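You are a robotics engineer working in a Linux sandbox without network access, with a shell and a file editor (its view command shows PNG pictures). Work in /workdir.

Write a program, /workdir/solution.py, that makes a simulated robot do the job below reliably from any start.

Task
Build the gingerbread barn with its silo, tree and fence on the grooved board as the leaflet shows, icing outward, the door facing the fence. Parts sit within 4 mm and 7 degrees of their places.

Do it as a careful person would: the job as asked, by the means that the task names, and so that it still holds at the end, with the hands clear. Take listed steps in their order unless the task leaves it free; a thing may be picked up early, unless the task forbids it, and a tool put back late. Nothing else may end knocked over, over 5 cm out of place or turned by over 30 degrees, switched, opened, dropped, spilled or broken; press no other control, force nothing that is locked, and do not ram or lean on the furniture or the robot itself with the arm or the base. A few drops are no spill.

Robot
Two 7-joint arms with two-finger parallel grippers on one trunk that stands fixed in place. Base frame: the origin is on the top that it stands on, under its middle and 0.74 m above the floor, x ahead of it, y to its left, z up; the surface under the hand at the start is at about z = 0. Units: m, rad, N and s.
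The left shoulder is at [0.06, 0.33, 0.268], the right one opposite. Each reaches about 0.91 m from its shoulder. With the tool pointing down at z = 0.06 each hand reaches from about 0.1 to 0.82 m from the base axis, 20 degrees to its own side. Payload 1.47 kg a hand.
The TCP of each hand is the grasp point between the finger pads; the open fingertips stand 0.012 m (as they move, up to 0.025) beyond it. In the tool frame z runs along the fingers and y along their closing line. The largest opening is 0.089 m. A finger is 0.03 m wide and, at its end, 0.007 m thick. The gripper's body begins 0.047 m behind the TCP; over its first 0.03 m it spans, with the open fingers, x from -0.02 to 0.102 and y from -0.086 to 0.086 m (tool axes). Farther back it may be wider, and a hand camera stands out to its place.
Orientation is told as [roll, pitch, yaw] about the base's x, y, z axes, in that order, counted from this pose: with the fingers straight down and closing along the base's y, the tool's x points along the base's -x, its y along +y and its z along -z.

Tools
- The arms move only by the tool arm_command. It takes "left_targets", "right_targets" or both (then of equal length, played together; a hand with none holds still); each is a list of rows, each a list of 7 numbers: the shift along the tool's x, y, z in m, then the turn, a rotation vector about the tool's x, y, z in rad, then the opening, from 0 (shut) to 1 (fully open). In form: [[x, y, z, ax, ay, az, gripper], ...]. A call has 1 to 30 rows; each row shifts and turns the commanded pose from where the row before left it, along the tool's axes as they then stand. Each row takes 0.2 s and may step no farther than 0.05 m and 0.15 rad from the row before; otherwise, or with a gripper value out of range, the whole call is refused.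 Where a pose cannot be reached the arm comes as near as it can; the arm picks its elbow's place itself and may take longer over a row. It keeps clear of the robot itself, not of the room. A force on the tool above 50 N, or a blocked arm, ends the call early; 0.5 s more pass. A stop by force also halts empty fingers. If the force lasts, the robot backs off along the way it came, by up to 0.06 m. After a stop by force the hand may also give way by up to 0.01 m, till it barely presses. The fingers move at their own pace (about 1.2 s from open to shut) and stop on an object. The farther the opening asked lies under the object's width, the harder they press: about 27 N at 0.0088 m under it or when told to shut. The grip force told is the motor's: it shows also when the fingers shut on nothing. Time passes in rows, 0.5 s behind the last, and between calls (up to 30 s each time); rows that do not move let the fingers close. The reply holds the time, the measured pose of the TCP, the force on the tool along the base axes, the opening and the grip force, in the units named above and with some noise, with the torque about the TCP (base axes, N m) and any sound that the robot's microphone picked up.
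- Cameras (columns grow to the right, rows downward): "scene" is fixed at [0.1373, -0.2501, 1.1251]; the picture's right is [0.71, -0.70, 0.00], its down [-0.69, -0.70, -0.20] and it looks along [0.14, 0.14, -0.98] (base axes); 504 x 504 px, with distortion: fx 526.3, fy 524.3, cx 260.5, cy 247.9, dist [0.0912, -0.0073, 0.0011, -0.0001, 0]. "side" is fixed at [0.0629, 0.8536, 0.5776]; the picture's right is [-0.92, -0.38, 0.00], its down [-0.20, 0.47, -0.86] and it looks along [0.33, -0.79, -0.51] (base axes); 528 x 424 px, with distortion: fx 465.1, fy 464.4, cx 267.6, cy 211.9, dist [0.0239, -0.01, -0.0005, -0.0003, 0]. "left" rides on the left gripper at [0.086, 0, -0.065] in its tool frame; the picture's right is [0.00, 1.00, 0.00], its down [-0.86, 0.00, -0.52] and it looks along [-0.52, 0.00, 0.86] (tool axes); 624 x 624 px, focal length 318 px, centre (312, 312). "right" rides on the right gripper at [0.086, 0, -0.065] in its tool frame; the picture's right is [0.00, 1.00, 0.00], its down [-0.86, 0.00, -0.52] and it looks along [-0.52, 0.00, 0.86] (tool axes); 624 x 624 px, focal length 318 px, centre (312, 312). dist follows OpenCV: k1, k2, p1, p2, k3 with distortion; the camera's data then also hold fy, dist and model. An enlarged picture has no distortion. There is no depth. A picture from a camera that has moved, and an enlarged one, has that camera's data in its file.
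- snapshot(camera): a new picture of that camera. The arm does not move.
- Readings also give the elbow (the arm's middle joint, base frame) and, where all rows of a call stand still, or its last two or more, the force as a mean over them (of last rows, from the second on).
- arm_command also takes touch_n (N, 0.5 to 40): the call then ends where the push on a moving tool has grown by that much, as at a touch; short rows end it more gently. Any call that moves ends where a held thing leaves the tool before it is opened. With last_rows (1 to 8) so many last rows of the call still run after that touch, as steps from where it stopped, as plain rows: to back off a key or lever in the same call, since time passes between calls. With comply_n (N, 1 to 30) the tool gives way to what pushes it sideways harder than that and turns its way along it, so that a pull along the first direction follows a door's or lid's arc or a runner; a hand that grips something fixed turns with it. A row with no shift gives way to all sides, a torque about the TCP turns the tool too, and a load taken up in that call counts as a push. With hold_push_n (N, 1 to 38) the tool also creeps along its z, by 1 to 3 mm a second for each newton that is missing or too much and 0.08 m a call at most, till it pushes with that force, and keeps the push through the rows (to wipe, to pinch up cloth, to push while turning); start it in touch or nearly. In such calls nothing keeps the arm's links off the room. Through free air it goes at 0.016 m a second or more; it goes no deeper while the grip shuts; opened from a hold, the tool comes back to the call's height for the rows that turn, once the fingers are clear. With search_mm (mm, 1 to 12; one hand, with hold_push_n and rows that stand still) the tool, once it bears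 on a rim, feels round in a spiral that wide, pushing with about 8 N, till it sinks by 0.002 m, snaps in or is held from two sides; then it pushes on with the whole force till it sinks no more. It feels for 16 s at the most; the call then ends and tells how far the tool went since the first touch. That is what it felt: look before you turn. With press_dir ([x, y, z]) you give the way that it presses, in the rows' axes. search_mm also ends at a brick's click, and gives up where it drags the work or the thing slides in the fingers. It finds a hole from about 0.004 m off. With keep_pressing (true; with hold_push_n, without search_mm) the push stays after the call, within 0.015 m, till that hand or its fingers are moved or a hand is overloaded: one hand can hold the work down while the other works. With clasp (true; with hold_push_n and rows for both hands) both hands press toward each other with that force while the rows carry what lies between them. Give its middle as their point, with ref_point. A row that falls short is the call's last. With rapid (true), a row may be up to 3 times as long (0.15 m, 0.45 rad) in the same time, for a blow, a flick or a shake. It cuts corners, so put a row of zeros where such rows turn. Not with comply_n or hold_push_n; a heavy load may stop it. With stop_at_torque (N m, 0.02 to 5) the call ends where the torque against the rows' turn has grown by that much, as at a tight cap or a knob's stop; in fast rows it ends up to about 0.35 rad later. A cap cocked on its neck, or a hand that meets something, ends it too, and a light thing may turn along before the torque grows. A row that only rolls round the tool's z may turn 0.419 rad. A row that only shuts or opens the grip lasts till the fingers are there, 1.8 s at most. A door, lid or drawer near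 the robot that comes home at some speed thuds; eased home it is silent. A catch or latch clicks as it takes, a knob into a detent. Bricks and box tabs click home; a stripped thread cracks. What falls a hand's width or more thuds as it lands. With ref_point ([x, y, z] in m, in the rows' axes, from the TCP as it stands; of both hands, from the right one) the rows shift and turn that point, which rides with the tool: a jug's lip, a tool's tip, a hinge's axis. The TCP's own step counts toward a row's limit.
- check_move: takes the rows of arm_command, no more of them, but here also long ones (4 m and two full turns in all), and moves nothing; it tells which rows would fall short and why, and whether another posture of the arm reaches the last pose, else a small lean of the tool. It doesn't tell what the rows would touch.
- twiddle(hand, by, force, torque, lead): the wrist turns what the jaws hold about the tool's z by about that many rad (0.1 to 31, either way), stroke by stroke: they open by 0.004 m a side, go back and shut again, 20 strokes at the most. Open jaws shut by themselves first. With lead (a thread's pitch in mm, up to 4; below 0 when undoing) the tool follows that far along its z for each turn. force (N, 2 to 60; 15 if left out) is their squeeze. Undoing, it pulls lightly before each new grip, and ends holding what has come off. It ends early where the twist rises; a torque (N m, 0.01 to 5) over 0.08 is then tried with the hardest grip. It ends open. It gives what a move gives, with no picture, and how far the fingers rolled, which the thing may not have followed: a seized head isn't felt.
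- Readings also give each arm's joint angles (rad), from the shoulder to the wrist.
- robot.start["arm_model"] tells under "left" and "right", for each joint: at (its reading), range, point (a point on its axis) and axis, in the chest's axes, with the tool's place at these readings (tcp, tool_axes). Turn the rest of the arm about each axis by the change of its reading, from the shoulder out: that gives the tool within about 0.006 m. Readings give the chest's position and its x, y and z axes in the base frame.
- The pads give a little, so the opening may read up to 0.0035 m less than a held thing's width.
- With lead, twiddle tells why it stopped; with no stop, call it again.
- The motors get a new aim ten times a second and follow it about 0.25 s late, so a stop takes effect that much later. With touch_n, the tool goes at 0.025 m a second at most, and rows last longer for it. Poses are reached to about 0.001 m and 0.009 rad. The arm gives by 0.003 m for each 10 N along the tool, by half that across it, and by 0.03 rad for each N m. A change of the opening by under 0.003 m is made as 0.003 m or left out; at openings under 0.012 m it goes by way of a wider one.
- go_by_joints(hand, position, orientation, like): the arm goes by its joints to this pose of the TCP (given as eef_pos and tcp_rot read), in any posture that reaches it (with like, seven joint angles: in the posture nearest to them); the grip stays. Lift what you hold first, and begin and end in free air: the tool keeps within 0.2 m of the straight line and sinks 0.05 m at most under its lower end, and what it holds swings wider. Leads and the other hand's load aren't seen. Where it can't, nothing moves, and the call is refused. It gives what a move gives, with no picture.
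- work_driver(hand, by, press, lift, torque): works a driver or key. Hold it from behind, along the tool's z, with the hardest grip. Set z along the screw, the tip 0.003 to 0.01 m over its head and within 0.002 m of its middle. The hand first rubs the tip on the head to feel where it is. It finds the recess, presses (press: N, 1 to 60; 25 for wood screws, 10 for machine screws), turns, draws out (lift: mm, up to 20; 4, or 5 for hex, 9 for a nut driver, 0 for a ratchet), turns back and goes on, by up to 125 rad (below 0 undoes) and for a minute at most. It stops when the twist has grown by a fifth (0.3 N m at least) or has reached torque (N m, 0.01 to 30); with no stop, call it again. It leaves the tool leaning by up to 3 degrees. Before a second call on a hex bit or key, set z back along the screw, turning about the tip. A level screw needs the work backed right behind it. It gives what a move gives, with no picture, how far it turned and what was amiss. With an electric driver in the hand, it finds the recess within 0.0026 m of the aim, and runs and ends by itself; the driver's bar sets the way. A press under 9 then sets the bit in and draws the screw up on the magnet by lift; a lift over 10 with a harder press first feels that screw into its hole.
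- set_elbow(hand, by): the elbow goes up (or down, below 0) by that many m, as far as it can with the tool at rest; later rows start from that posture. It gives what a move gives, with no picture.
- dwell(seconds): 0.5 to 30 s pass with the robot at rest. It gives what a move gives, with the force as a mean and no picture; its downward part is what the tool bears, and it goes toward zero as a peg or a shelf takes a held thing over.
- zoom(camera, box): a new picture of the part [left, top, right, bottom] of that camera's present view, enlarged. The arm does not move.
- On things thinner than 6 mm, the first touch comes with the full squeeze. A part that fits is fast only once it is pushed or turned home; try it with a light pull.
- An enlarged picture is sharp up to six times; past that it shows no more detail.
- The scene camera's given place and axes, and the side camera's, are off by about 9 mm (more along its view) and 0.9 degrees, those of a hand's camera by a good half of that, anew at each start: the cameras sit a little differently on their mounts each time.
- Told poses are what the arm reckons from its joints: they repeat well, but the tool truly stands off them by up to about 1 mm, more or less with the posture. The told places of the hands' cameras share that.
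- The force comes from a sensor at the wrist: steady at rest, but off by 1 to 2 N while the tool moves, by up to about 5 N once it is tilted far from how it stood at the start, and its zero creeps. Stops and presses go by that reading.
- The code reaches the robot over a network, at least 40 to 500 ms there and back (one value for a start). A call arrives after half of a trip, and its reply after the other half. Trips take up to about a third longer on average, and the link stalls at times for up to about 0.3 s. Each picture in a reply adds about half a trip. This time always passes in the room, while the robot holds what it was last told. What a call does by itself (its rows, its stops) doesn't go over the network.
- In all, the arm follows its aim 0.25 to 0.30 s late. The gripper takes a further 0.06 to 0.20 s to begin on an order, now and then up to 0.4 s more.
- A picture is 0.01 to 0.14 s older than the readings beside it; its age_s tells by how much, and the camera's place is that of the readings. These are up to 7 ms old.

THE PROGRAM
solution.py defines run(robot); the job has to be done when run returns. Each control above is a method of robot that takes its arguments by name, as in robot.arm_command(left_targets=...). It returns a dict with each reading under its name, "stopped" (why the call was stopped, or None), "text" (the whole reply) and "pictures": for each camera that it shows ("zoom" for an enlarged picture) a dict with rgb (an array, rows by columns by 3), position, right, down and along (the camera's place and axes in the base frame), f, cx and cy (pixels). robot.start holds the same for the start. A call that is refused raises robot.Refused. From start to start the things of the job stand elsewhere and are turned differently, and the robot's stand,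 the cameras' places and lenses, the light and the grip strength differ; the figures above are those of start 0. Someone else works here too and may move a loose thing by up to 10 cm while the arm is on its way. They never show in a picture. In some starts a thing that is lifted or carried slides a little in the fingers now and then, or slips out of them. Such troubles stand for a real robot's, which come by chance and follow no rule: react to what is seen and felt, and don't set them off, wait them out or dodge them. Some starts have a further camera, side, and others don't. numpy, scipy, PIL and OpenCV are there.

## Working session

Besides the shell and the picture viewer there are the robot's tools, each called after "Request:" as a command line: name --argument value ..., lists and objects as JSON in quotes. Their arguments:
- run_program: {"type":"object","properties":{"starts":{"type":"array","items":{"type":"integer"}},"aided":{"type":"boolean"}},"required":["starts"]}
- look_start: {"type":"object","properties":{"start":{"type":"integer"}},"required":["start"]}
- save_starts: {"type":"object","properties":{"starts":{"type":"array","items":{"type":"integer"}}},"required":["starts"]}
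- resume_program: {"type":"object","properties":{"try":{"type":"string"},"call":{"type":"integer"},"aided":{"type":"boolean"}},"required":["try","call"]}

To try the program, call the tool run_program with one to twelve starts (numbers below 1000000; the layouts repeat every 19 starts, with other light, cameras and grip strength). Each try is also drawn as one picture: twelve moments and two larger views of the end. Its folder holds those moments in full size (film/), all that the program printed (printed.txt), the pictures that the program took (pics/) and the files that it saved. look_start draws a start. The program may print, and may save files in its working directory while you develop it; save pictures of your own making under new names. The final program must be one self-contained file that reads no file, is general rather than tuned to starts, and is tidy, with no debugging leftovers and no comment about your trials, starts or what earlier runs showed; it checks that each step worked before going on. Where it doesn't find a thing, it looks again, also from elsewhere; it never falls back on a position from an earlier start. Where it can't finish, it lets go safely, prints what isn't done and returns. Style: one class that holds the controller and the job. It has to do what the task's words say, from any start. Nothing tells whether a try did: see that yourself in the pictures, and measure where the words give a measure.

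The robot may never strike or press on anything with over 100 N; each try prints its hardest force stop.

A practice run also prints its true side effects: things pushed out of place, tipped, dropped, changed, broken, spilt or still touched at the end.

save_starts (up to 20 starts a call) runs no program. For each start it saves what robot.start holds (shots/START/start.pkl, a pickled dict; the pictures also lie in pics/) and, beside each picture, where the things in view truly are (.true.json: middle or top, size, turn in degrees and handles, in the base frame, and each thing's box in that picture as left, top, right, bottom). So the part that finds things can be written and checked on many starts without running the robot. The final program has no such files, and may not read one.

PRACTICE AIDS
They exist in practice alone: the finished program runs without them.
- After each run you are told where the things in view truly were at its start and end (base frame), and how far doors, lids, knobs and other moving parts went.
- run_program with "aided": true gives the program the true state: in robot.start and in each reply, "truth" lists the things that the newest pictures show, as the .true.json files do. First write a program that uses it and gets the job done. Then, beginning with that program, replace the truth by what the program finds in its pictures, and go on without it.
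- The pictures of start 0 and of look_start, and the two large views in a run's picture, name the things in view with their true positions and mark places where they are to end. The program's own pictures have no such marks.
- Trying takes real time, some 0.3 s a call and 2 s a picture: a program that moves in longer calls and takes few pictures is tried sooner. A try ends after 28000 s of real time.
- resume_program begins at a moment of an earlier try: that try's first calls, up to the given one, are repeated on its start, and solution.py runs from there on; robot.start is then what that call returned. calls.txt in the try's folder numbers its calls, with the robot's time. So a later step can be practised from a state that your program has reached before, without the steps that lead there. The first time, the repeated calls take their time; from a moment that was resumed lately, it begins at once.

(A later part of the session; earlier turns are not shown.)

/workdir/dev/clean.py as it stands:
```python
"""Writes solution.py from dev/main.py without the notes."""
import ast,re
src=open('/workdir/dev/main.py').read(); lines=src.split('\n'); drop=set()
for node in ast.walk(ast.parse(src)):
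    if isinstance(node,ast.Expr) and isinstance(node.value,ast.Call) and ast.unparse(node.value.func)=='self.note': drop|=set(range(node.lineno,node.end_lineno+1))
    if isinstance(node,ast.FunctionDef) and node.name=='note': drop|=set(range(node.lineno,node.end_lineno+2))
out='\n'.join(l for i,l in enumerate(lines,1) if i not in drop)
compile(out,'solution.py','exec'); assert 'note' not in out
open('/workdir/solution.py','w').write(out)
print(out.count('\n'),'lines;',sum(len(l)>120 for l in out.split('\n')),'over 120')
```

```bash
cd /workdir && sed -n 800,1190p dev/main.py
```

```text
            pose, support = self.fit(chosen, thing, pose, spread, 0.004 if base else 0.012)
            self.note("found", thing.name, support, pose[:3, 3], heading(pose) / DEG)
            if support > best:
                best, thing.pose, thing.base = support, pose, base
        return thing.pose is not None

    def track_down(self, views, part):
        """Looks for a part that may lie any way up, first round where it was last, and checks it from near by."""
        shape, sway = part.shape, [0.008] * 3 + [0.3] * 3
        attitudes = [spot(yaw=yaw * DEG) @ frame(turn=(roll * DEG, 0, 0)) @ spot(pitch=pitch * DEG)
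                     for yaw in range(0, 180, 45) for roll in range(-90, 90, 45) for pitch in range(0, 360, 60)]
        maps = [self.evidence(view, part) for view in views]
        barred = self.fixtures
        for radius in (0.08, 0.2, 2):
            poses = self.guesses(views, maps, shape, (0.006, 0.022, 0.04, 0.06, 0.085, 0.11), attitudes,
                                 barred | (norm(CELLS - part.last, axis=2) > radius))
            poses = self.hunt(views, maps, shape, poses, sway)
            pose = next((pose for pose in poses if not barred[cells(apply(pose, shape.middle))]), None)
            if pose is None:
                continue
            middle = apply(pose, shape.middle)
            barred = barred | (norm(CELLS - middle[:2], axis=2) < 0.04)
            near = self.close_ups(middle + circle(0.6 * shape.radius + 0.01, 0), np.array([60, 180, 300]) * DEG)
            both = near + self.clearest(views, maps, shape, pose, 3)
            poses = [frame(middle + 0.01 * step) @ attitude @ frame(-shape.middle)
                     for step in np.vstack([np.eye(3), -np.eye(3)]) for attitude in attitudes]
            poses = self.hunt(both, [self.evidence(view, part) for view in both], shape, poses + [pose], sway, 9)
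            fits = [self.fit(near, part, pose, [0.005] * 3 + [0.15] * 3 + [1e-4], 0.008, frame(middle))
                    for pose in poses if near]
            fits = [found for found in fits if apply(found[0], shape.corners)[:, 2].min() > -0.004]
            pose, support = max(fits, key=lambda found: found[1], default=(None, 0))
            self.note("tracked", part.name, len(near), [round(float(found[1]), 2) for found in fits], middle)
            if support > 0.55:
                part.pose, part.base = pose, None
                self.read_icing(near, part)
                if part.kind in ("stick", "silo", "dome"):
                    axis, mark = ((0, 1, 0), 2) if part.kind == "stick" else (UP, 0)
                    spins = [part.pose @ frame(turn=np.multiply(axis, angle * DEG)) for angle in range(360)]
                    part.pose = max(spins, key=lambda spun: spun[2, mark])
                self.note("lies", part.name, apply(part.pose, shape.middle), part.pose[2, :3])
                return True
        return False

    def read_icing(self, views, part):
        """Turns the part's pose the way round that its icing shows, and tells the two gables apart."""
        taken = [t.name for t in self.things if t is not part and t.kind == "gable"]
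        names = [name for name in ICING if name.endswith(part.kind) and name not in taken]
        shape, seen = part.shape, {}
        for view in views:
            points = apply(part.pose, shape.dots + 7e-4 * shape.dot_normals)
            shown = (shape.dot_normals @ part.pose[:3, :3].T * unit(view.pose[:3, 3] - points)).sum(1) > 0.25
            for screen, place in self.screens(view):
                shown &= ~blocked(screen, apply(inv(place), points), apply(inv(place), view.pose[:3, 3]))
            hues = {"any": np.ones(view.size[::-1]), **self.hues(view, view.rgb)}
            for key in ("any", "icing", "green"):
                seen[key] = seen.get(key, 0) + shown * self.pixel_values(view, hues[key], points)
        centre = frame(shape.solids[0].mean(0) * UP)
        turns = np.pi * np.array([(0, 0, 0), (0, 0, 1), (0, 1, 0), (1, 0, 0)])[:2 if part.kind == "gable" else 4]
        choices = []
        for name, flip in product(names, [centre @ frame(turn=turn) @ inv(centre) for turn in turns]) if views else ():
            colour, low, high = ICING[name]
            local = apply(flip, shape.dots) / MM
            inside = ((local > low) & (local < high)).all(1)
            merit = np.where(inside, seen[colour] - 0.06 * seen["any"], -seen["icing"] - seen["green"]).sum()
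            pose = part.pose @ flip
            choices.append((round(merit + 1e-3 * pose[2, 2], 6), name, pose, seen[colour][inside].sum()))
        _, part.name, part.pose, amount = max(choices, key=lambda c: c[0], default=(0, part.name, part.pose, 0))
        part.read = amount > 5
        self.note("icing", part.name, amount, [round(c[0]) for c in choices])

    def carve(self, views):
        """Maps how high things other than the kit may stand: space is free where wood or the kit shows through it."""
        clear = []
        for view in views:
            wood = (np.abs(self.chroma(view.rgb) - view.cast - WOOD) < (0.07, 0.16)).all(2)
            kit = self.silhouettes(view, [(t.shape, t.pose) for t in self.things if t.pose is not None])
            mask = cv2.morphologyEx(cv2.dilate(kit, np.ones((9, 9))) | wood, cv2.MORPH_CLOSE, np.ones((3, 3)))
            fingers = self.silhouettes(view, [(view.fingers, view.tool)] if view.hand else [])
            clear.append(cv2.morphologyEx(mask, cv2.MORPH_OPEN, np.ones((7, 7))) * (1 - fingers))
        solid = np.min([norm(CELLS - post, axis=2) for post in (*self.shoulder.values(), (0, 0))], axis=0) > 0.12
        self.heights = np.zeros(MAP_SIZE)
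        for level, height in enumerate(np.arange(0.01, 0.35, 0.015)):
            points = np.dstack([CELLS, np.full(MAP_SIZE, height)])
            solid &= sum(self.pixel_values(view, mask, points) for view, mask in zip(views, clear)) < 1 + (level < 8)
            if level == 0:
                solid = binary_opening(solid, np.ones((4, 4)))
            self.heights[solid] = height + 0.015
            solid = binary_dilation(solid) if level < 6 else solid
        self.heights = grey_closing(self.heights, (5, 5))

    # ------------------------------------------------------------------ the kit

    def shift(self, thing, pose):
        """Gives a thing a new pose; what stands on it goes along."""
        for other in self.things:
            if other.base is thing and other.pose is not None:
                other.pose = pose @ inv(thing.pose) @ other.pose
        thing.pose = pose

    @staticmethod
    def lose(part, pose):
        """Forgets where a part is, but for the place to start looking from."""
        part.pose, part.base, part.seat, part.lost, part.last = None, None, None, True, pose[:2, 3]

    def corners(self, thing):
        return apply(thing.pose, thing.shape.corners)

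    def refine(self, views, thing, reach=0.006):
        """Fits a thing near where it is thought to be; keeps the pose if the outline agrees."""
        start, lean, give = thing.pose, 0.002, 1e-4
        standing = start[2, 2] > 0.995 and abs(start[2, 3]) < 0.003
        if standing:
            start = spot(*start[:2, 3] / MM, 0, heading(start))
        elif thing.kind in PLATES and abs(start[2, 1]) < 0.2:
            lean, give = 0.02, 0.1
        foot = np.append(start[:2, 3], apply(start, thing.shape.corners)[:, 2].min())
        pose, support = start, -1
        for aside in [np.zeros(3), *circle(0.5 * reach, 0, corners=6)]:
            if support < 0.65:
                found = self.fit(views, thing, frame(aside) @ start, [0.01, 0.01, 0.0003, lean, 0.002, 0.1, give],
                                 reach / 2 if aside.any() else reach, frame(foot + aside, heading(start) * UP))
                pose, support = found if found[1] > support + 0.05 else (pose, support)
        self.note("refine", thing.name, support, (pose[:3, 3] - thing.pose[:3, 3]), turn_of(pose @ inv(thing.pose)))
        found = support > (0.4 if thing.kind in ("board", "rack", "rest", "silo") else 0.55)
        if found:
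            thing.anchor = spot(*pose[:3, 3] / MM, heading(pose)) if standing else pose
            self.shift(thing, thing.anchor)
        return found

    def trim(self, view, seat):
        """Lets a seat's base follow a near picture by a little; gives the share of its outline that agrees."""
        base, place = seat.base, self.where(seat)[:3, 3]
        spread = [0.001, 0.001, 1e-5, 1e-5, 1e-5, 0.003, 1e-4]
        pose, support = self.fit([view], base, base.pose, spread, 0.002, frame(place))
        self.note("near seat", support, (pose @ seat.pose)[:3, 3] - place, ((pose - base.anchor) @ seat.pose)[:3, 3])
        if support > 0.4 and norm(((pose - base.anchor) @ seat.pose)[:3, 3]) < 0.002:
            self.shift(base, pose)
        return support

    def grasps(self, part, tumbled):
        """Ways to hold a part: the tool in the part's frame, width, opening to come in with, and cost."""
        def ways(base, heights, width, squeeze, spare, yaws, leans, rough=False):
            found = []
            for (shallow, height), yaw, lean in product(enumerate(heights), yaws, (0, *leans, *np.negative(leans))):
                rise, corner = (0, 15.5) if rough else (0.1 * abs(lean), 9.5)
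                tips = base @ spot(z=height + rise, yaw=yaw * DEG, pitch=lean * DEG) @ spot(-corner * np.sign(lean))
                x, y, z = apply(inv(tips), part.shape.skin).T / MM
                between = y[(np.abs(x) < 15.5) & (z > 0)] if width is None else np.array([-width, width]) / 2
                span = np.ptp(between)
                found.append(SimpleNamespace(
                    pose=tips @ spot(0, between.min() + span / 2, fingertip(span)) @ TOOL_DOWN,
                    width=span, squeeze=squeeze, opening=min(span + spare, 88.9), rough=rough,
                    bite=z[(np.abs(x) < 15.5) & (np.abs(y - between.mean()) < span)].max(initial=6),
                    cost=abs(lean) / 20 * (not tumbled) + shallow + 2 * (span > 80) + 99 * (span > 86)))
            return found

        all_round = range(0, 360, 30)
        grasps = ways(np.eye(4), *{
            "gable": ((50, 62), 7, 3, 15, (0, 180), (20, 35, 50)),
            "wall": ((24, 32), 7, 3, 15, (0, 180), (20, 35)),
            "tree": ((32, 42), 7, 3, 15, (0, 180), (20, 35)),
            "fence": ((16,), 68, 4.6, 14, (90, 270), (12, 25)),
            "roof": ((8.7,), 20, 3.8, 16, all_round, (15, 28)),
            "stick": ((-4,), 12, 4, 14, (90, 270), (15, 30)),
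            "silo": ((48,), 38, 4.2, 16, all_round, (15, 30, 45, 60)[:3 + tumbled]),
            "dome": ((7.8,), 40, 5, 16, all_round, (15, 28)),
        }[part.kind])
        for x in (-22, 22) if part.kind == "gable" else ():
            aside = ways(spot(x), (52,), 7, 3, 15, (0, 180), (50, 60))
            grasps += [grasp for grasp in aside if grasp.pose[0, 2] * x < -1]
        if not tumbled:
            return grasps
        squeeze, leans = (9, (30,)) if part.kind == "gable" else (4.6, (45, 58))
        for x, z, angle in EDGE_GRIPS.get(part.kind, ()):
            for mirror, face in product((0, np.pi), (-1, 1)):
                base = spot(yaw=mirror) @ spot(x, 3.5 * face, z, 0, -angle * DEG) @ frame(turn=(face * 90 * DEG, 0, 0))
                grasps += ways(base, (1.2,), None, squeeze, 14, (90, 270), leans, True)
        if part.kind in ("wall", "fence"):
            for pitch in (0, np.pi):
                grasps += ways(frame(part.shape.middle) @ spot(pitch=pitch), (-4,), 7, 3, 15, (0, 180), (45,), True)
        if part.kind == "silo":
            grasps += ways(spot(z=45, pitch=90 * DEG), (-9,), 38, 4.2, 16, (0, 180), (15,), True)
        if part.kind == "roof":
            for y, pitch in product((-10, 10), (0, np.pi)):
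                grasps += ways(spot(0, y, 3.35, 0, pitch), (-2.2, 1), 69.2, 4.6, 10, (90, 270), (45,), True)
        return grasps

    def seats(self, part):
        """Where the part may go, in the board's frame: pose, way out, and depth of the guided stretch."""
        def seat(pose, depth, turns=(0,), out=UP, lead=0 * UP):
            return [SimpleNamespace(base=self.board, pose=pose @ spot(yaw=turn * DEG), depth=depth * MM, out=out,
                                    lead=lead) for turn in turns]

        def built(kind):
            return [inv(self.board.pose) @ t.pose for t in self.things if t.kind == kind and t.seat and t is not part]

        x, y = BARN
        if part.kind == "gable":
            side = 1 if part.name == "window gable" else -1
            pose = spot(x, y + side * (GABLE_OFFSET + 0.1), FLOOR, (1 + side) * 90 * DEG)
            return seat(pose, 62 if built("wall") else 12)
        if part.kind == "fence":
            return seat(spot(*FENCE_PLACE, FLOOR), 12, (0, 180))
        if part.kind == "tree":
            return seat(spot(*TREE_PLACE, FLOOR), 12, (0, 180))
        if part.kind == "silo":
            return seat(spot(*SILO_PLACE, FLOOR), 12, range(0, 360, 30))
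        if part.kind == "dome":
            top = apply(built("silo")[0], (0, 0, 0.086)) / MM
            return seat(spot(top[0], top[1], FLOOR + 86 - 6.8), 7, range(0, 360, 30))
        gables = built("gable")
        ridge = np.mean([apply(pose, (0, 0, 0.06)) for pose in gables], axis=0) / MM
        if part.kind == "stick":
            return seat(spot(ridge[0], y, FLOOR + PEAK + 6.2), 8, (0, 180))
        free = [s for s in (-1, 1) if all(s * (pose[0, 3] - x * MM) < 0 for pose in built(part.kind))]
        if part.kind == "wall":
            return [seat(spot(x + side * WALL_OFFSET, ridge[1], FLOOR, side * 90 * DEG), 62)[0] for side in free]
        slopes = [spot(ridge[0], y, FLOOR + PEAK, (1 - side) * 90 * DEG, PITCH) @ spot(35.6) for side in free]
        return [s for pose in slopes for s in seat(pose, 7, (0, 180), pose[:3, 2], -0.004 * pose[:3, 0])]

    def stations(self, part, tumbled=False, on_table=False):
        """Where the part can stand for a while: free slots of the racks, the rest, or free spots of the table."""
        def station(base, pose):
            return SimpleNamespace(base=base, pose=pose, depth=0.012 if base else 0.004, out=UP, lead=0 * UP)

        shape, on_end = part.shape, [frame(turn=(side * 90 * DEG, 0, 0)) for side in (-1, 1)]
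        slotted = [np.eye(4)] * (part.kind in HOLDERS)
        loose = [resting(shape, np.eye(4))] * (on_table or not slotted)
        if tumbled:
            sideways = {"wall": (90, 180, 270), "fence": (90, 180, 270), "gable": (71.5, -71.5)}.get(part.kind, ())
            slotted += [resting(shape, spot(pitch=angle * DEG)) for angle in sideways]
            slotted += [spot(z=59.1) @ turn @ spot(z=-3.35) for turn in on_end if part.kind == "roof"]
            loose += [resting(shape, turn) for turn in on_end if part.kind in EDGE_GRIPS]
            loose += {"stick": [spot(z=6)], "silo": [resting(shape, spot(pitch=-90 * DEG))]}.get(part.kind, [])
        slots = [spot(z=20)] if part.kind == "stick" else [spot(0, y, RACK_FLOOR) for y in RACK_SLOTS]
        holders = [t for t in self.things if t.kind == HOLDERS.get(part.kind, "rack") and t.pose is not None]
        stations = [station(holder, slot @ attitude) for holder, slot, attitude in product(holders, slots, slotted)]
        stations = [s for s in stations if self.room(shape, self.where(s), (part, s.base)) > 0.015]
        stations += [station(None, place @ spot(yaw=yaw * DEG) @ attitude) for attitude in loose
                     for place in self.free_spots(part)[:4 if tumbled else 10] for yaw in (0, 90)]
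        return [station(s.base, frame(s.pose[:3, 3]) @ spot(yaw=yaw) @ frame(-s.pose[:3, 3]) @ s.pose)
                for s in stations for yaw in (0, np.pi)]

    def free_spots(self, part):
        """Spots of the table with room for the part, the roomiest and handiest first."""
        disc = make_shape(turned([(part.shape.radius / MM, 0), (part.shape.radius / MM, 20)]), "white", spacing=8)
        spots = [spot(x, y) for x in range(130, 500, 50) for y in range(-600, 601, 50)]
        rooms = [min(self.room(disc, s, (part,)), 0.04 + self.headroom(apply(s, 1.5 * disc.skin)), 0.05,
                     min(norm(s[:2, 3] - base) for base in self.shoulder.values()) - 0.19) for s in spots]
        ranks = [room - 0.05 * norm(s[:2, 3] - (0.33, 0)) for s, room in zip(spots, rooms)]
        return [spots[i] for i in np.argsort(ranks)[::-1] if rooms[i] > 0.01]

    @staticmethod
    def where(seat):
        return seat.pose if seat.base is None else seat.base.pose @ seat.pose

    # ------------------------------------------------------------------ planning

    def room(self, shape, pose, ignored):
        """The least room between a shape at this pose and the things about, but for the ignored ones."""
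        skin = apply(pose, shape.skin)
        least = 1
        for thing in self.things:
            if thing.pose is not None and not any(thing is other for other in ignored):
                local = apply(inv(thing.pose), skin)
                near = norm(local - thing.shape.middle, axis=1) < thing.shape.radius + 0.03
                if near.any():
                    edges = apply(inv(pose) @ thing.pose, thing.shape.points[::3])
                    least = min(least, gap(thing.shape, local[near]).min(), gap(shape, edges).min())
        return least

    def squeeze_cost(self, tool, opening, part, least):
        """A cost for how near the hand comes to the table, to the arms' columns and to anything but the part."""
        hand = self.hand_model(opening)
        skin = apply(tool, hand.skin)
        room = min(skin[:, 2].min(), self.room(hand, tool, (part,)), max(self.headroom(skin), 0.0015))
        column = min(norm(skin[:, :2] - base, axis=1).min() for base in self.shoulder.values())
        swept = np.vstack([skin, skin - 0.09 * tool[:3, 2]])
        buried = np.mean(swept[:, 2] < self.heights[cells(swept)])
        return (3 * ramp(room, 0.012, 0) + 12 * ramp(self.headroom(swept), 0.03, -0.09) + 80 * buried
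                + 3 * ramp(column, 0.1, 0.07) + 100 * (room < least or column < 0.07))

    def strain(self, hand, tool, berth=0.12):
        """A rough cost for how awkward a pose is for an arm; berth is the least room to leave to the other one."""
        wrist_place = apply(tool, (0, 0, -0.247))[:2]
        radius = norm(wrist_place - self.shoulder[hand])
        other = norm(wrist_place - self.shoulder[HANDS[1 - HANDS.index(hand)]])
        turn = abs(wrap(heading(tool) - self.azimuth(hand, tool)))
        past = self.past_mast(hand, self.azimuth(hand, tool @ spot(z=-247))) / DEG
        if not 0.212 < radius < 0.73 or other < berth or tool[2, 2] > -0.4 or -18 < past < 25 or past > 55:
            return 100
        return (4 * ramp(radius, 0.26, 0.2) + 4 * ramp(radius, 0.55, 0.75) + 2 * ramp(other, 0.24, 0.14)
                + 1.5 * ramp(turn, 0.6, 0) + 6 * (1 + tool[2, 2]) + 10 * (past > 0))

    def hover(self, goal, seat):
        axes = self.where(seat) @ inv(seat.pose)
        return frame(axes[:3, :3] @ seat.out * (seat.depth + 0.016)) @ goal

    def efforts(self, part, pose, grasps, taking):
        """For each hand and grasp, a cost for taking the part from this pose or for leaving it there."""
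        efforts = np.array([[self.strain(hand, pose @ grasp.pose) for grasp in grasps] for hand in HANDS])
        for i in np.flatnonzero(efforts.min(0) < 50):
            tool, grasp = pose @ grasps[i].pose, grasps[i]
            if taking:
                failed = sum(np.allclose(grasp.pose, other) for other in part.tried)
                efforts[:, i] += grasp.cost + 2 * failed + self.squeeze_cost(tool, grasp.opening, part, 0.0005)
            else:
                least = -0.004 if part.kind == "stick" else 0
                efforts[:, i] += self.squeeze_cost(tool, min(grasp.width + 8, 88.9), part, least)
        return np.where(efforts < 50, efforts, np.inf)

    def options(self, part, grasps, seats, costs):
        """Every hand, grasp and seat of finite cost."""
        options = []
        for s, h, g in np.argwhere(np.isfinite(costs)):
            take, put = part.pose @ grasps[g].pose, self.where(seats[s]) @ grasps[g].pose
            wrists = [(heading(pose) - self.azimuth(HANDS[h], pose)) % (2 * np.pi) for pose in (take, put)]
            options.append(SimpleNamespace(cost=costs[s, h, g] + 0.15 * abs(wrists[1] - wrists[0]), part=part,
                                           hand=HANDS[h], grasp=grasps[g], seat=seats[s], take=take, put=put))
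        return options

    def choose(self, part, options):
        """The easiest of the options that its arm can follow all the way, or None."""
        failures = Counter()
        for option in sorted(options, key=lambda option: option.cost):
            hand, key = option.hand, (option.hand, id(option.grasp))
            if len(failures) == 40 or failures[key] >= 4:
                continue
            self.make_room(hand)
            failures[key] += 1
            hover = self.hover(option.put, option.seat)
            round_mast = self.past_mast(hand, self.azimuth(hand, option.take)) > 0
            if round_mast and not self.way_to(hand, hover) or not self.fly(hand, *self.post_over(hand, option.take)):
                continue
            there, wrist = self.route(hand, self.tool(hand), option.take, self.wrist(hand))
            cargo = apply(inv(option.grasp.pose), part.shape.corners)
            onward = [] if round_mast else self.route(hand, option.take, hover, wrist, cargo)[0] + [option.put]
            if self.can_reach(hand, there + onward):
                self.note("plan", part.name, hand, sum(failures.values()) - 1, option.cost, option.grasp.cost * 20)
                return option
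            failures[key] += 3 * (not self.can_reach(hand, there))
        return None

    def plan(self, part, stays):
        """A way to bring the part to its seat, or else to a station from which its seat is easier to get to."""
        tumbled = part.pose[2, 2] < 0.9
        grasps, seats = self.grasps(part, tumbled), self.seats(part)
        here = self.efforts(part, part.pose, grasps, True)
        ends = np.array([self.efforts(part, self.where(seat), grasps, False) for seat in seats])
        ends[..., [grasp.rough for grasp in grasps]] = np.inf
        options = self.options(part, grasps, seats, here + ends)
        option = self.choose(part, [option for option in options if option.cost < EASY])
        if option:
            return option
        options = [option for option in options if option.cost >= EASY]
        stations = [s for s in self.stations(part, tumbled) if all(norm(self.where(s) - pose) > 0.03 for pose in stays)]
        if stations:
            takes, puts = (np.array([self.efforts(part, self.where(s), grasps, taking) for s in stations])
                           for taking in (True, False))
            onward = ends.min(0)
            for _ in range(4):
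                relays = puts + (takes + onward).min((1, 2), keepdims=True) + 3
                onward = np.minimum(onward, relays.min(0))
            options += self.options(part, grasps, stations, here + relays)
        return self.choose(part, options)

    def plan_clearing(self, part):
        """A way to set aside one of the loose parts next to a part that no hand can get at, or None."""
        def distance(other):
            return gap(other.shape, apply(inv(other.pose) @ part.pose, part.shape.skin)).min()

        near = [t for t in self.pending() if t is not part and t.pose is not None and distance(t) < 0.07]
        for other in sorted(near, key=distance):
            grasps = self.grasps(other, False)
            stations = [s for s in self.stations(other, on_table=True)
                        if norm((self.where(s) - part.pose)[:2, 3]) > 0.17]
            here = self.efforts(other, other.pose, grasps, True)
            costs = [here + self.efforts(other, self.where(s), grasps, False) + 5 * (s.base is None) for s in stations]
            option = self.choose(other, self.options(other, grasps, stations, np.array(costs)))
            if option:
                return option
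        return None

    # ------------------------------------------------------------------ handling

    def holding(self, hand):
        return self.readings[hand + "_grasp_force"] > 1.5

    def squeeze(self, hand, part, grasp):
        """Shuts the fingers gently on the part; grips anew where they came down on it too hard."""
        for tried in range(3):
```

```bash
cd /workdir && sed -n 1190,1590p dev/main.py
```

```text
        for tried in range(3):
            if tried:
                self.set_opening(hand, grasp.opening)
            self.set_opening(hand, grasp.width - grasp.squeeze + 0.2 * tried)
            self.note("gripped", part.name, self.opening(hand), self.readings[hand + "_grasp_force"])
            if self.readings[hand + "_grasp_force"] < 16:
                break
        if grasp.rough and self.readings[hand + "_grasp_force"] < 4:
            self.set_opening(hand, max(grasp.width - grasp.squeeze - 3.5, 0))
        if abs(self.opening(hand) - grasp.width) > 3 + 3 * grasp.rough or not self.holding(hand):
            self.set_opening(hand, grasp.opening)
            raise RuntimeError(f"the fingers missed the {part.name}")

    def pick(self, hand, part, grasp):
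        """Looks at the part from just above it, grips it and makes sure that it is held."""
        self.grip[hand] = grasp.opening * MM / FULL_OPENING
        back = fingertip(grasp.opening) + 45 - apply(inv(grasp.pose), part.shape.corners)[:, 2].min() / MM
        above, views, by_faces = part.pose @ grasp.pose @ spot(z=-back), [], grasp.width < 8
        part.lost = True
        part.tried.append(grasp.pose)
        self.travel(hand, above)
        for side in (-1, 1) if by_faces else ():
            aside = frame(0.03 * UP) @ above @ spot(-50, 110 * side)
            way = [frame(0.03 * UP) @ above, aside]
            if not views and self.squeeze_cost(aside, grasp.opening, part, 0.02) < 1 and self.can_reach(hand, way):
                self.move(hand, way)
                views.append(self.look(hand, self.corners(part)))
                self.move(hand, [way[0], above])
        if not self.refine(views + [self.look(hand, self.corners(part))], part):
            raise RuntimeError(f"the {part.name} is not where it was")
        take = part.pose @ grasp.pose
        self.move(hand, [take @ spot(z=35 - back)])
        self.send(hand, self.rows(hand, [take], 0.005) + self.still(hand, 2), touch_n=6)
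        if norm((inv(take) @ self.tool(hand))[:3, 3]) > 0.003:
            raise RuntimeError(f"the fingers do not get round the {part.name}")
        held = inv(self.tool(hand)) @ part.pose
        self.squeeze(hand, part, grasp)
        if by_faces:
            normal = inv(grasp.pose)[1, :3] @ held[:3, :3].T
            held = frame(turn=np.cross(normal, (0, 1, 0))) @ held
            held[1, 3] = inv(grasp.pose)[1, 3]
        part.held, part.taken, part.grasp = held, held, grasp
        part.down, part.slide = -self.tool(hand)[2, :3] * (1, 0, 1), 0
        part.base, part.seat, part.pose, part.refusals, self.load[hand] = None, None, None, 0, part
        self.move(hand, [frame(0.02 * UP) @ self.tool(hand)], 0.01)

    def look_at_load(self, hand, seat):
        """Measures how the part lies in the fingers and where its seat is; tells whether a plate sits askew."""
        part, target = self.load[hand], self.where(seat)
        if not self.holding(hand):
            raise RuntimeError(f"the {part.name} slipped out")
        view = self.look(hand, np.vstack([apply(self.tool(hand), self.cargo(hand)), target[:3, 3]]), 0.01)
        by_faces = part.grasp.width < 8
        stiff = by_faces or part.kind in ("stick", "dome")
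        squash = 0 if stiff else min((self.opening(hand) + 0.3) / part.grasp.width - 1, 0)

        def merit(slide):
            pose = view.tool @ np.diag([1, 1 + squash, 1, 1]) @ frame(slide * MM * part.down) @ part.taken
            _, across, offsets, trust = self.measure(view, part, pose, 0.0015)
            weights = 1 + 4 * by_faces * (np.abs(across @ view.tool[:3, 1]) < 0.3)
            return weights @ (2 * trust * ramp(np.abs(offsets), 0.002, 0.0005) - 1), weights.sum()

        merits = {slide: merit(slide) for slide in range(-6, int(min(part.grasp.bite, 40)) + 1)}
        best = max(merits, key=merits.get)
        self.note("slide", part.name, best, merits[best][0], merits[part.slide], squash)
        if abs(best - part.slide) > 2 and merits[best][0] > merits[part.slide][0] + 0.2 * merits[part.slide][1] + 5:
            part.slide = best
            self.note("SLID", part.name, best)
        guess, pivot = view.tool @ frame(part.slide * MM * part.down) @ part.taken, view.tool @ spot(z=12)
        if by_faces:
            spread, pivot = [1e-5, 2e-4, 1e-5, 0.003, 1e-5, 0.003, 0.1], view.tool @ spot(86, 0, -65)
        elif part.slide or part.grasp.rough:
            spread = [0.0015, 0.001, 0.0015, 0.03, 0.08, 0.03, 0.1]
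        else:
            spread = [0.0004, 0.0007, 0.0004, 0.01, 0.01, 0.01, 0.1]
        pose, support = self.fit([view], part, guess, spread, 0.004 + 0.004 * (spread[0] > 0.001), pivot, squash)
        self.note("in hand", part.name, support, (pose[:3, 3] - guess[:3, 3]) @ view.tool[:3, :3],
                  turn_of(pose @ inv(guess)) @ view.tool[:3, :3])
        part.pose = pose if support > 0.5 else guess
        part.held = inv(view.tool) @ part.pose
        if seat.base is not None:
            self.trim(view, seat)
        _, across, offsets, trust = self.measure(view, part, part.pose, 0.006)
        ends = (np.abs(across @ view.tool[:3, 1]) < 0.3) & (trust > 0.3)
        return by_faces and (np.abs(offsets[ends]) > 0.0018).sum() > 2

    def hop(self, part, seat, heights):
        """The sideways shift at which to try a seat next, after stops at these heights; None if all are tried."""
        line, axes = [0, 1, -1, 2, -2, 3, -3], self.where(seat)[:3, :2].T
        if seat.base is not None and seat.base.kind == "rack":
            return line[len(heights)] * MM * seat.base.pose[:3, 1] if len(heights) < 7 else None
        if part.kind == "wall":
            on_rim, wedged, on_gable = np.bincount(np.digitize(heights, (0.014, 0.055)), minlength=3)
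            hopeful = on_rim < 5 and not wedged and on_gable < min(2 * len(part.tried) - 1, 5)
            return np.array([1.1 * line[on_gable], 0.9 * line[on_rim]]) * MM @ axes if hopeful else None
        grid = sorted(((i + j / 2, j * 0.87) for i in range(-3, 4) for j in range(-3, 4)),
                      key=lambda p: np.hypot(p[0], 1.2 * p[1]))
        spacing = 0.7 if part.kind == "silo" else 1.1
        return np.multiply(grid[len(heights)], spacing * MM) @ axes if len(heights) < 19 else None

    def place(self, hand, seat):
        """Lines the held part up over its seat and lowers it; tells whether it came to bear on the bottom."""
        part = self.load[hand]

        def over():
            return self.hover(self.where(seat) @ inv(part.held), seat)

        def level_goal(height, aside=0):
            """The tool as it is turned now, with the part's foot that high over the seat."""
            pose = self.tool(hand)
            foot = self.where(seat)[:3, 3] + aside + lead * (height > 0.0025)
            pose[:3, 3] += foot + height * out - (pose @ part.held)[:3, 3]
            return pose

        axes = (self.where(seat) @ inv(seat.pose))[:3, :3]
        out, lead = axes @ seat.out, axes @ seat.lead
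        self.shift(self.board, self.board.anchor)
        self.travel(hand, frame(0.025 * out) @ over())
        if seat.base is not None:
            view = self.look(hand, self.corners(seat.base))
            if seat.base is not self.board:
                seat.base.anchor = seat.base.pose
                self.refine([view], seat.base, 0.004)
            if self.trim(view, seat) < 0.2 and self.in_sight([view], seat.base) and not part.grasp.rough:
                raise RuntimeError(f"the {seat.base.name} is not where it was")
        self.look_at_load(hand, seat)
        self.move(hand, [frame(0.015 * out) @ over(), over()], 0.004, touch_n=5)
        heights = []
        while (aside := self.hop(part, seat, heights)) is not None:
            if self.look_at_load(hand, seat) and len(heights) > 2 and seat.base is self.board:
                break
            if norm(turn_of(over() @ inv(self.tool(hand))) * (0.3, 0.3, 1)) > 0.004:
                self.move(hand, [frame(0.006 * out) @ over() @ frame(turn=(0.03, 0, 0)), frame(0.006 * out) @ over(),
                                 over()])
                self.look_at_load(hand, seat)
            stops = [(seat.depth + 0.007, 0.003), (seat.depth + 0.002, 0.002), (seat.depth - 0.003, 0.0006)]
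            stops += [(0.016, 0.003)] * (seat.depth > 0.03) + [(0.002, 0.0007)] * bool(lead.any()) + [(-0.009, 0.001)]
            rows, last = [], self.tool(hand)
            for height, step in stops:
                rows += self.rows(hand, [level_goal(height, aside)], step, start=last)
                last = level_goal(height, aside)
            stopped = self.send(hand, rows, touch_n=2)
            height = (self.tool(hand)[:3, 3] - level_goal(0)[:3, 3]) @ out
            self.note("lowered", part.name, len(heights), bool(stopped), height * 1000, aside,
                      (self.tool(hand)[:3, 3] - level_goal(0)[:3, 3]) @ self.where(seat)[:3, :3])
            if stopped and (seat.base is None or height < min(0.005, seat.depth / 2 + 5e-4)):
                part.pose, part.base, part.lost = self.where(seat), seat.base, False
                part.seat = seat if seat.base is self.board else None
                return True
            heights.append(height)
            self.move(hand, [frame(out * (seat.depth + 0.014 - height)) @ self.tool(hand)])
        return False

    def release(self, hand, away=UP):
        self.set_opening(hand, self.load[hand].grasp.width + 8)
        self.load[hand] = None
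        clear = frame(away * 0.03) @ self.tool(hand)
        self.move(hand, [clear, frame(0.04 * UP) @ clear], 0.015)

    def set_down(self, hand):
        """Empties a hand after a setback: at a station if it can, else on a free spot of the table."""
        part = self.load[hand]
        self.lose(part, self.tool(hand))
        if not self.holding(hand):
            self.load[hand] = None
            return
        stations = self.stations(part, part.grasp.rough)
        costs = [self.efforts(part, self.where(s), [part.grasp], False)[HANDS.index(hand), 0]
                 + norm(turn_of(self.where(s) @ inv(self.tool(hand) @ part.held))) for s in stations]
        for cost, station in sorted(zip(costs, stations), key=lambda pair: pair[0])[:6]:
            hover = self.hover(self.where(station) @ inv(part.held), station)
            if cost < 50 and part.refusals < 2 and self.way_to(hand, hover):
                part.refusals += 1
                if self.place(hand, station):
                    return self.release(hand)
        for place in self.free_spots(part):
            goal = frame(turn=heading(self.tool(hand)) * UP) @ TOOL_DOWN
            goal[:3, 3] = place[:3, 3] + (0.03 - apply(goal, self.cargo(hand))[:, 2].min()) * UP
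            way = self.way_to(hand, goal)
            if way:
                self.move(hand, way)
                self.send(hand, self.rows(hand, [frame(-0.04 * UP) @ goal], 0.002), touch_n=2)
                self.lose(part, goal)
                return self.release(hand)
        raise RuntimeError(f"the {part.name} cannot be set down")

    def sits(self, part, seat):
        """Whether the part is well within what is allowed of this seat."""
        error = inv(self.where(seat)) @ part.pose
        axis = {"silo": 2, "dome": 2, "stick": 1}.get(part.kind)
        angle = norm(turn_of(error)) if axis is None else np.arccos(np.clip(error[axis, axis], -1, 1))
        return norm(apply(error, part.shape.middle) - part.shape.middle) < 0.0035 and angle < 6 * DEG

    def inspect(self, views, part):
        """Measures a part in its seat; one that is not there is to be put in again."""
        if not self.in_sight(views, part):
            return
        plate = part.kind in (*PLATES, "fence")
        pose, support = part.pose, 0
        for lean, slack in [(0, 1)] + [(lean, 1) for lean in (-0.07, 0.07, -0.14, 0.14) if plate] + [(0, 8)]:
            if support < 0.6:
                spread = [*np.multiply([0.001, 0.001, 0.0005, 0.02, 0.005, 0.02], slack), 0.1 if plate else 1e-4]
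                found = self.fit(views, part, part.pose @ frame(turn=(lean, 0, 0)), spread, 0.003 + slack * MM)
                pose, support = found if found[1] > support + 0.1 * (lean != 0 or slack > 1) else (pose, support)
        error = inv(self.where(part.seat)) @ pose
        self.note("inspect", part.name, support, error[:3, 3], turn_of(error))
        part.pose = pose if support > 0.5 else part.pose
        if support < 0.3:
            self.lose(part, part.pose)
        elif not self.sits(part, part.seat):
            part.seat = None

    def audit(self):
        """Inspects what is built from all round, but for the parts that others cover."""
        views = self.close_ups(np.vstack([self.corners(t) for t in self.things if t.seat or t is self.board]),
                               heading(self.board.pose) + np.array([-100, 20, 140]) * DEG, 0.33)
        if not views:
            raise RuntimeError("the board cannot be looked at")
        self.refine(views, self.board, 0.003)
        for part in [t for name in ORDER[::-1] for t in self.things if t.name == name and t.seat]:
            if not any(other.seat for other in self.things if other.kind == COVERS.get(part.kind)):
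                self.inspect(views, part)

    def carry(self, option):
        """Takes a part to the seat or station planned, else to some other station; tells whether it got there."""
        hand, part = option.hand, option.part
        self.pick(hand, part, option.grasp)
        if self.place(hand, option.seat):
            part.tried.pop()
            self.release(hand, unit(self.hover(np.eye(4), option.seat)[:3, 3]))
            return True
        self.set_down(hand)
        if part.lost:
            raise RuntimeError(f"the {part.name} does not go in")
        return False

    def install(self, part):
        """Brings a part to its seat, by way of stations where it must."""
        stays = []
        for _ in range(9):
            if part.kind in ("gable", "wall", "fence") and not part.read and abs(part.pose[2, 1]) < 0.5:
                faces = heading(part.pose) + np.array([90, -90]) * DEG
                self.read_icing(self.close_ups(self.corners(part), faces), part)
                if not part.read:
                    part.lost = True
                    raise RuntimeError(f"the icing of the {part.name} does not show")
            stays.append(part.pose)
            option = self.plan(part, stays) or self.plan_clearing(part)
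            if option is None:
                raise RuntimeError(f"no hand can take the {part.name} to its place")
            if not self.carry(option):
                stays.clear()
            elif part.seat:
                view = self.look(option.hand, np.vstack([self.corners(part), apply(part.pose, [(0, 0, -0.02)])]), 0.02)
                self.trim(view, part.seat)
                self.inspect([view], part)
                if part.seat or part.lost:
                    return
                stays.clear()
        raise RuntimeError(f"the {part.name} does not get to its place")

    def overview(self, swing):
        """Pictures of the whole table: from both hands, high up and all round, and from the fixed camera."""
        views = []
        for hand in HANDS:
            self.climb(hand)
            self.set_opening(hand, 18)
        for hand in HANDS:
            self.make_room(hand)
            for azimuth, radius, wrist in LOOKOUTS:
                if self.fly(hand, SIDES[hand] * (azimuth + swing) * DEG, radius, 0.47,
                            SIDES[hand] * (wrist - 2 * swing) % 360 * DEG):
                    views.append(self.look(hand))
        height, width = self.robot.start["pictures"]["scene"]["rgb"].shape[:2]
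        picture = self.robot.zoom(camera="scene", box=[0, 0, width, height])["pictures"]["zoom"]
        pose = frame(picture["position"])
        pose[:3, :3] = np.c_[picture["right"], picture["down"], picture["along"]]
        return views + [self.make_view("scene", picture, pose)]

    def still_there(self, views, thing):
        maps = [self.evidence(view, thing) for view in views]
        chosen = self.clearest(views, maps, thing.shape, thing.pose, 2)
        support = self.fit(chosen, thing, thing.pose, [0.002, 0.002, 3e-4, 0.002, 0.002, 0.02, 1e-4], 0.004)[1]
        self.note("still there", thing.name, support)
        return support > (0.2 if thing.kind == "roof" else 0.35)

    def follow(self, views, holder):
        """Finds the board or a holder anew if it was moved; what stands on it goes along."""
        old = holder.pose
        if old is not None and not self.still_there(views, holder):
            holder.pose = None
            new = holder.pose if self.find(views, holder) else old
            holder.pose = old
            if holder is self.board:
                self.calibrated.clear()
            self.shift(holder, new @ spot(yaw=np.pi * (holder is not self.board and new[:3, 0] @ old[:3, 0] < 0)))

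    def seek(self, views, thing):
        """Looks for a thing whose place is not known; a part that has come to lie in a seat is left there."""
        thing.read, thing.name = False, thing.kind
        if not thing.lost and self.find(views, thing) or thing.kind in ORDER and self.track_down(views, thing):
            thing.lost = False
            if thing is self.next_part():
                thing.seat = next((seat for seat in self.seats(thing) if self.sits(thing, seat)), None)
                thing.base = self.board if thing.seat else thing.base

    def survey(self):
        """Looks over the table, again from elsewhere if need be, till it is known where every thing of the kit is."""
        holders = [t for t in self.things if t.kind in HOLDERS.values()]
        parts = self.things[1 + len(holders):]
        for swing in (0, 14, -8):
            views = self.overview(swing)
            self.follow(views, self.board)
            if self.board.pose is None and not self.find(views, self.board):
                continue
            for hand in sorted(set(HANDS) - self.calibrated):
                self.carve(views)
                self.calibrate(hand)
            for view in views[:-1]:
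                view.pose = view.tool @ self.mount[view.hand]
            seen = self.fit(views[-1:], self.board, self.board.pose, [0.02, 0.02] + [1e-4] * 3 + [0.03, 1e-4], 0.025)[0]
            views[-1].pose = self.board.pose @ inv(seen) @ views[-1].pose
            for holder in holders:
                self.follow(views, holder)
                if holder.pose is None:
                    self.find(views, holder)
            if any(part.seat for part in parts):
                self.audit()
            for part in parts:
                if part.pose is not None and not part.seat and (part.lost or not self.still_there(views, part)):
                    self.lose(part, part.pose)
            near = []
            if any(part.pose is None and not part.lost and HOLDERS.get(part.kind) == "rack" for part in parts):
                for rack in [t for t in holders if t.kind == "rack" and t.pose is not None]:
                    near += self.close_ups(apply(rack.pose, np.vstack(block(-50, 50, -65, 65, 0, 95)) * MM),
                                           heading(rack.pose) + np.array([90, -90]) * DEG)
            for part in [part for part in parts if part.pose is None]:
                self.seek(views + near, part)
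            for part in parts:
                if part.pose is not None and part.base and not part.read and part.kind in ("gable", "wall", "fence"):
                    self.read_icing(near, part)
            self.carve(views)
            if all(thing.pose is not None for thing in self.things):
                self.fixtures = (self.heights > 0.04) | (norm(CELLS - MAST, axis=2) < 0.13)
                return
        raise RuntimeError("the " + ", ".join(t.name for t in self.things if t.pose is None) + " cannot be found")

    # ------------------------------------------------------------------ the job

    def pending(self):
        """The parts that are not in their places yet, in the leaflet's order."""
        return [t for name in ORDER for t in self.things if t.name == name and not t.seat]

    def next_part(self):
        return next(iter(self.pending()), None)

    def empty_hands(self):
        for hand in HANDS:
            if self.load[hand] is not None:
                self.set_down(hand)

    def assemble(self):
        """Puts the parts in one by one; looks the work over before the roof and the stick go on and at the end."""
        for _ in range(len(KIT)):
            part = self.next_part()
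            if part is not None:
                self.install(part)
            following = self.next_part()
            if following is None or following.kind == COVERS.get(part.kind) != "dome":
                self.audit()
            for part in self.pending():
                if part.lost:
                    raise RuntimeError(f"the {part.name} did not stay in its place")
            if not self.pending():
                return
        raise RuntimeError("parts keep leaving their places")

    def attempt(self, *steps):
        """Does the steps in turn; tells whether all of them went well, and prints why not."""
        try:
            for step in steps:
                step()
        except (RuntimeError, ValueError, IndexError, self.robot.Refused) as trouble:
            print(f"Setback: {trouble}.")
            self.note("TROUBLE", trouble)
            return False
        return True

    def build(self):
        done = any(self.attempt(self.empty_hands, self.survey, self.assemble) for _ in range(SETBACKS))
        any(self.attempt(self.empty_hands) for _ in range(2))
        for hand in HANDS:
            self.attempt(lambda: self.park(hand))
        missing = ", ".join(part.name for part in self.pending()) or "the last look at the work"
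        print("The barn is built." if done else f"Not done: {missing}.")


def run(robot):
    BarnBuilder(robot).build()
```

```bash
cd /workdir && python3 dev/clean.py && python3 -c "import ast;ast.parse(open('solution.py').read())" && grep -n "note\|open(\|pickle" solution.py | head; wc -l solution.py; cp solution.py dev/clean_v1.py
```

```text
1565 lines; 0 over 120
1565 solution.py
```

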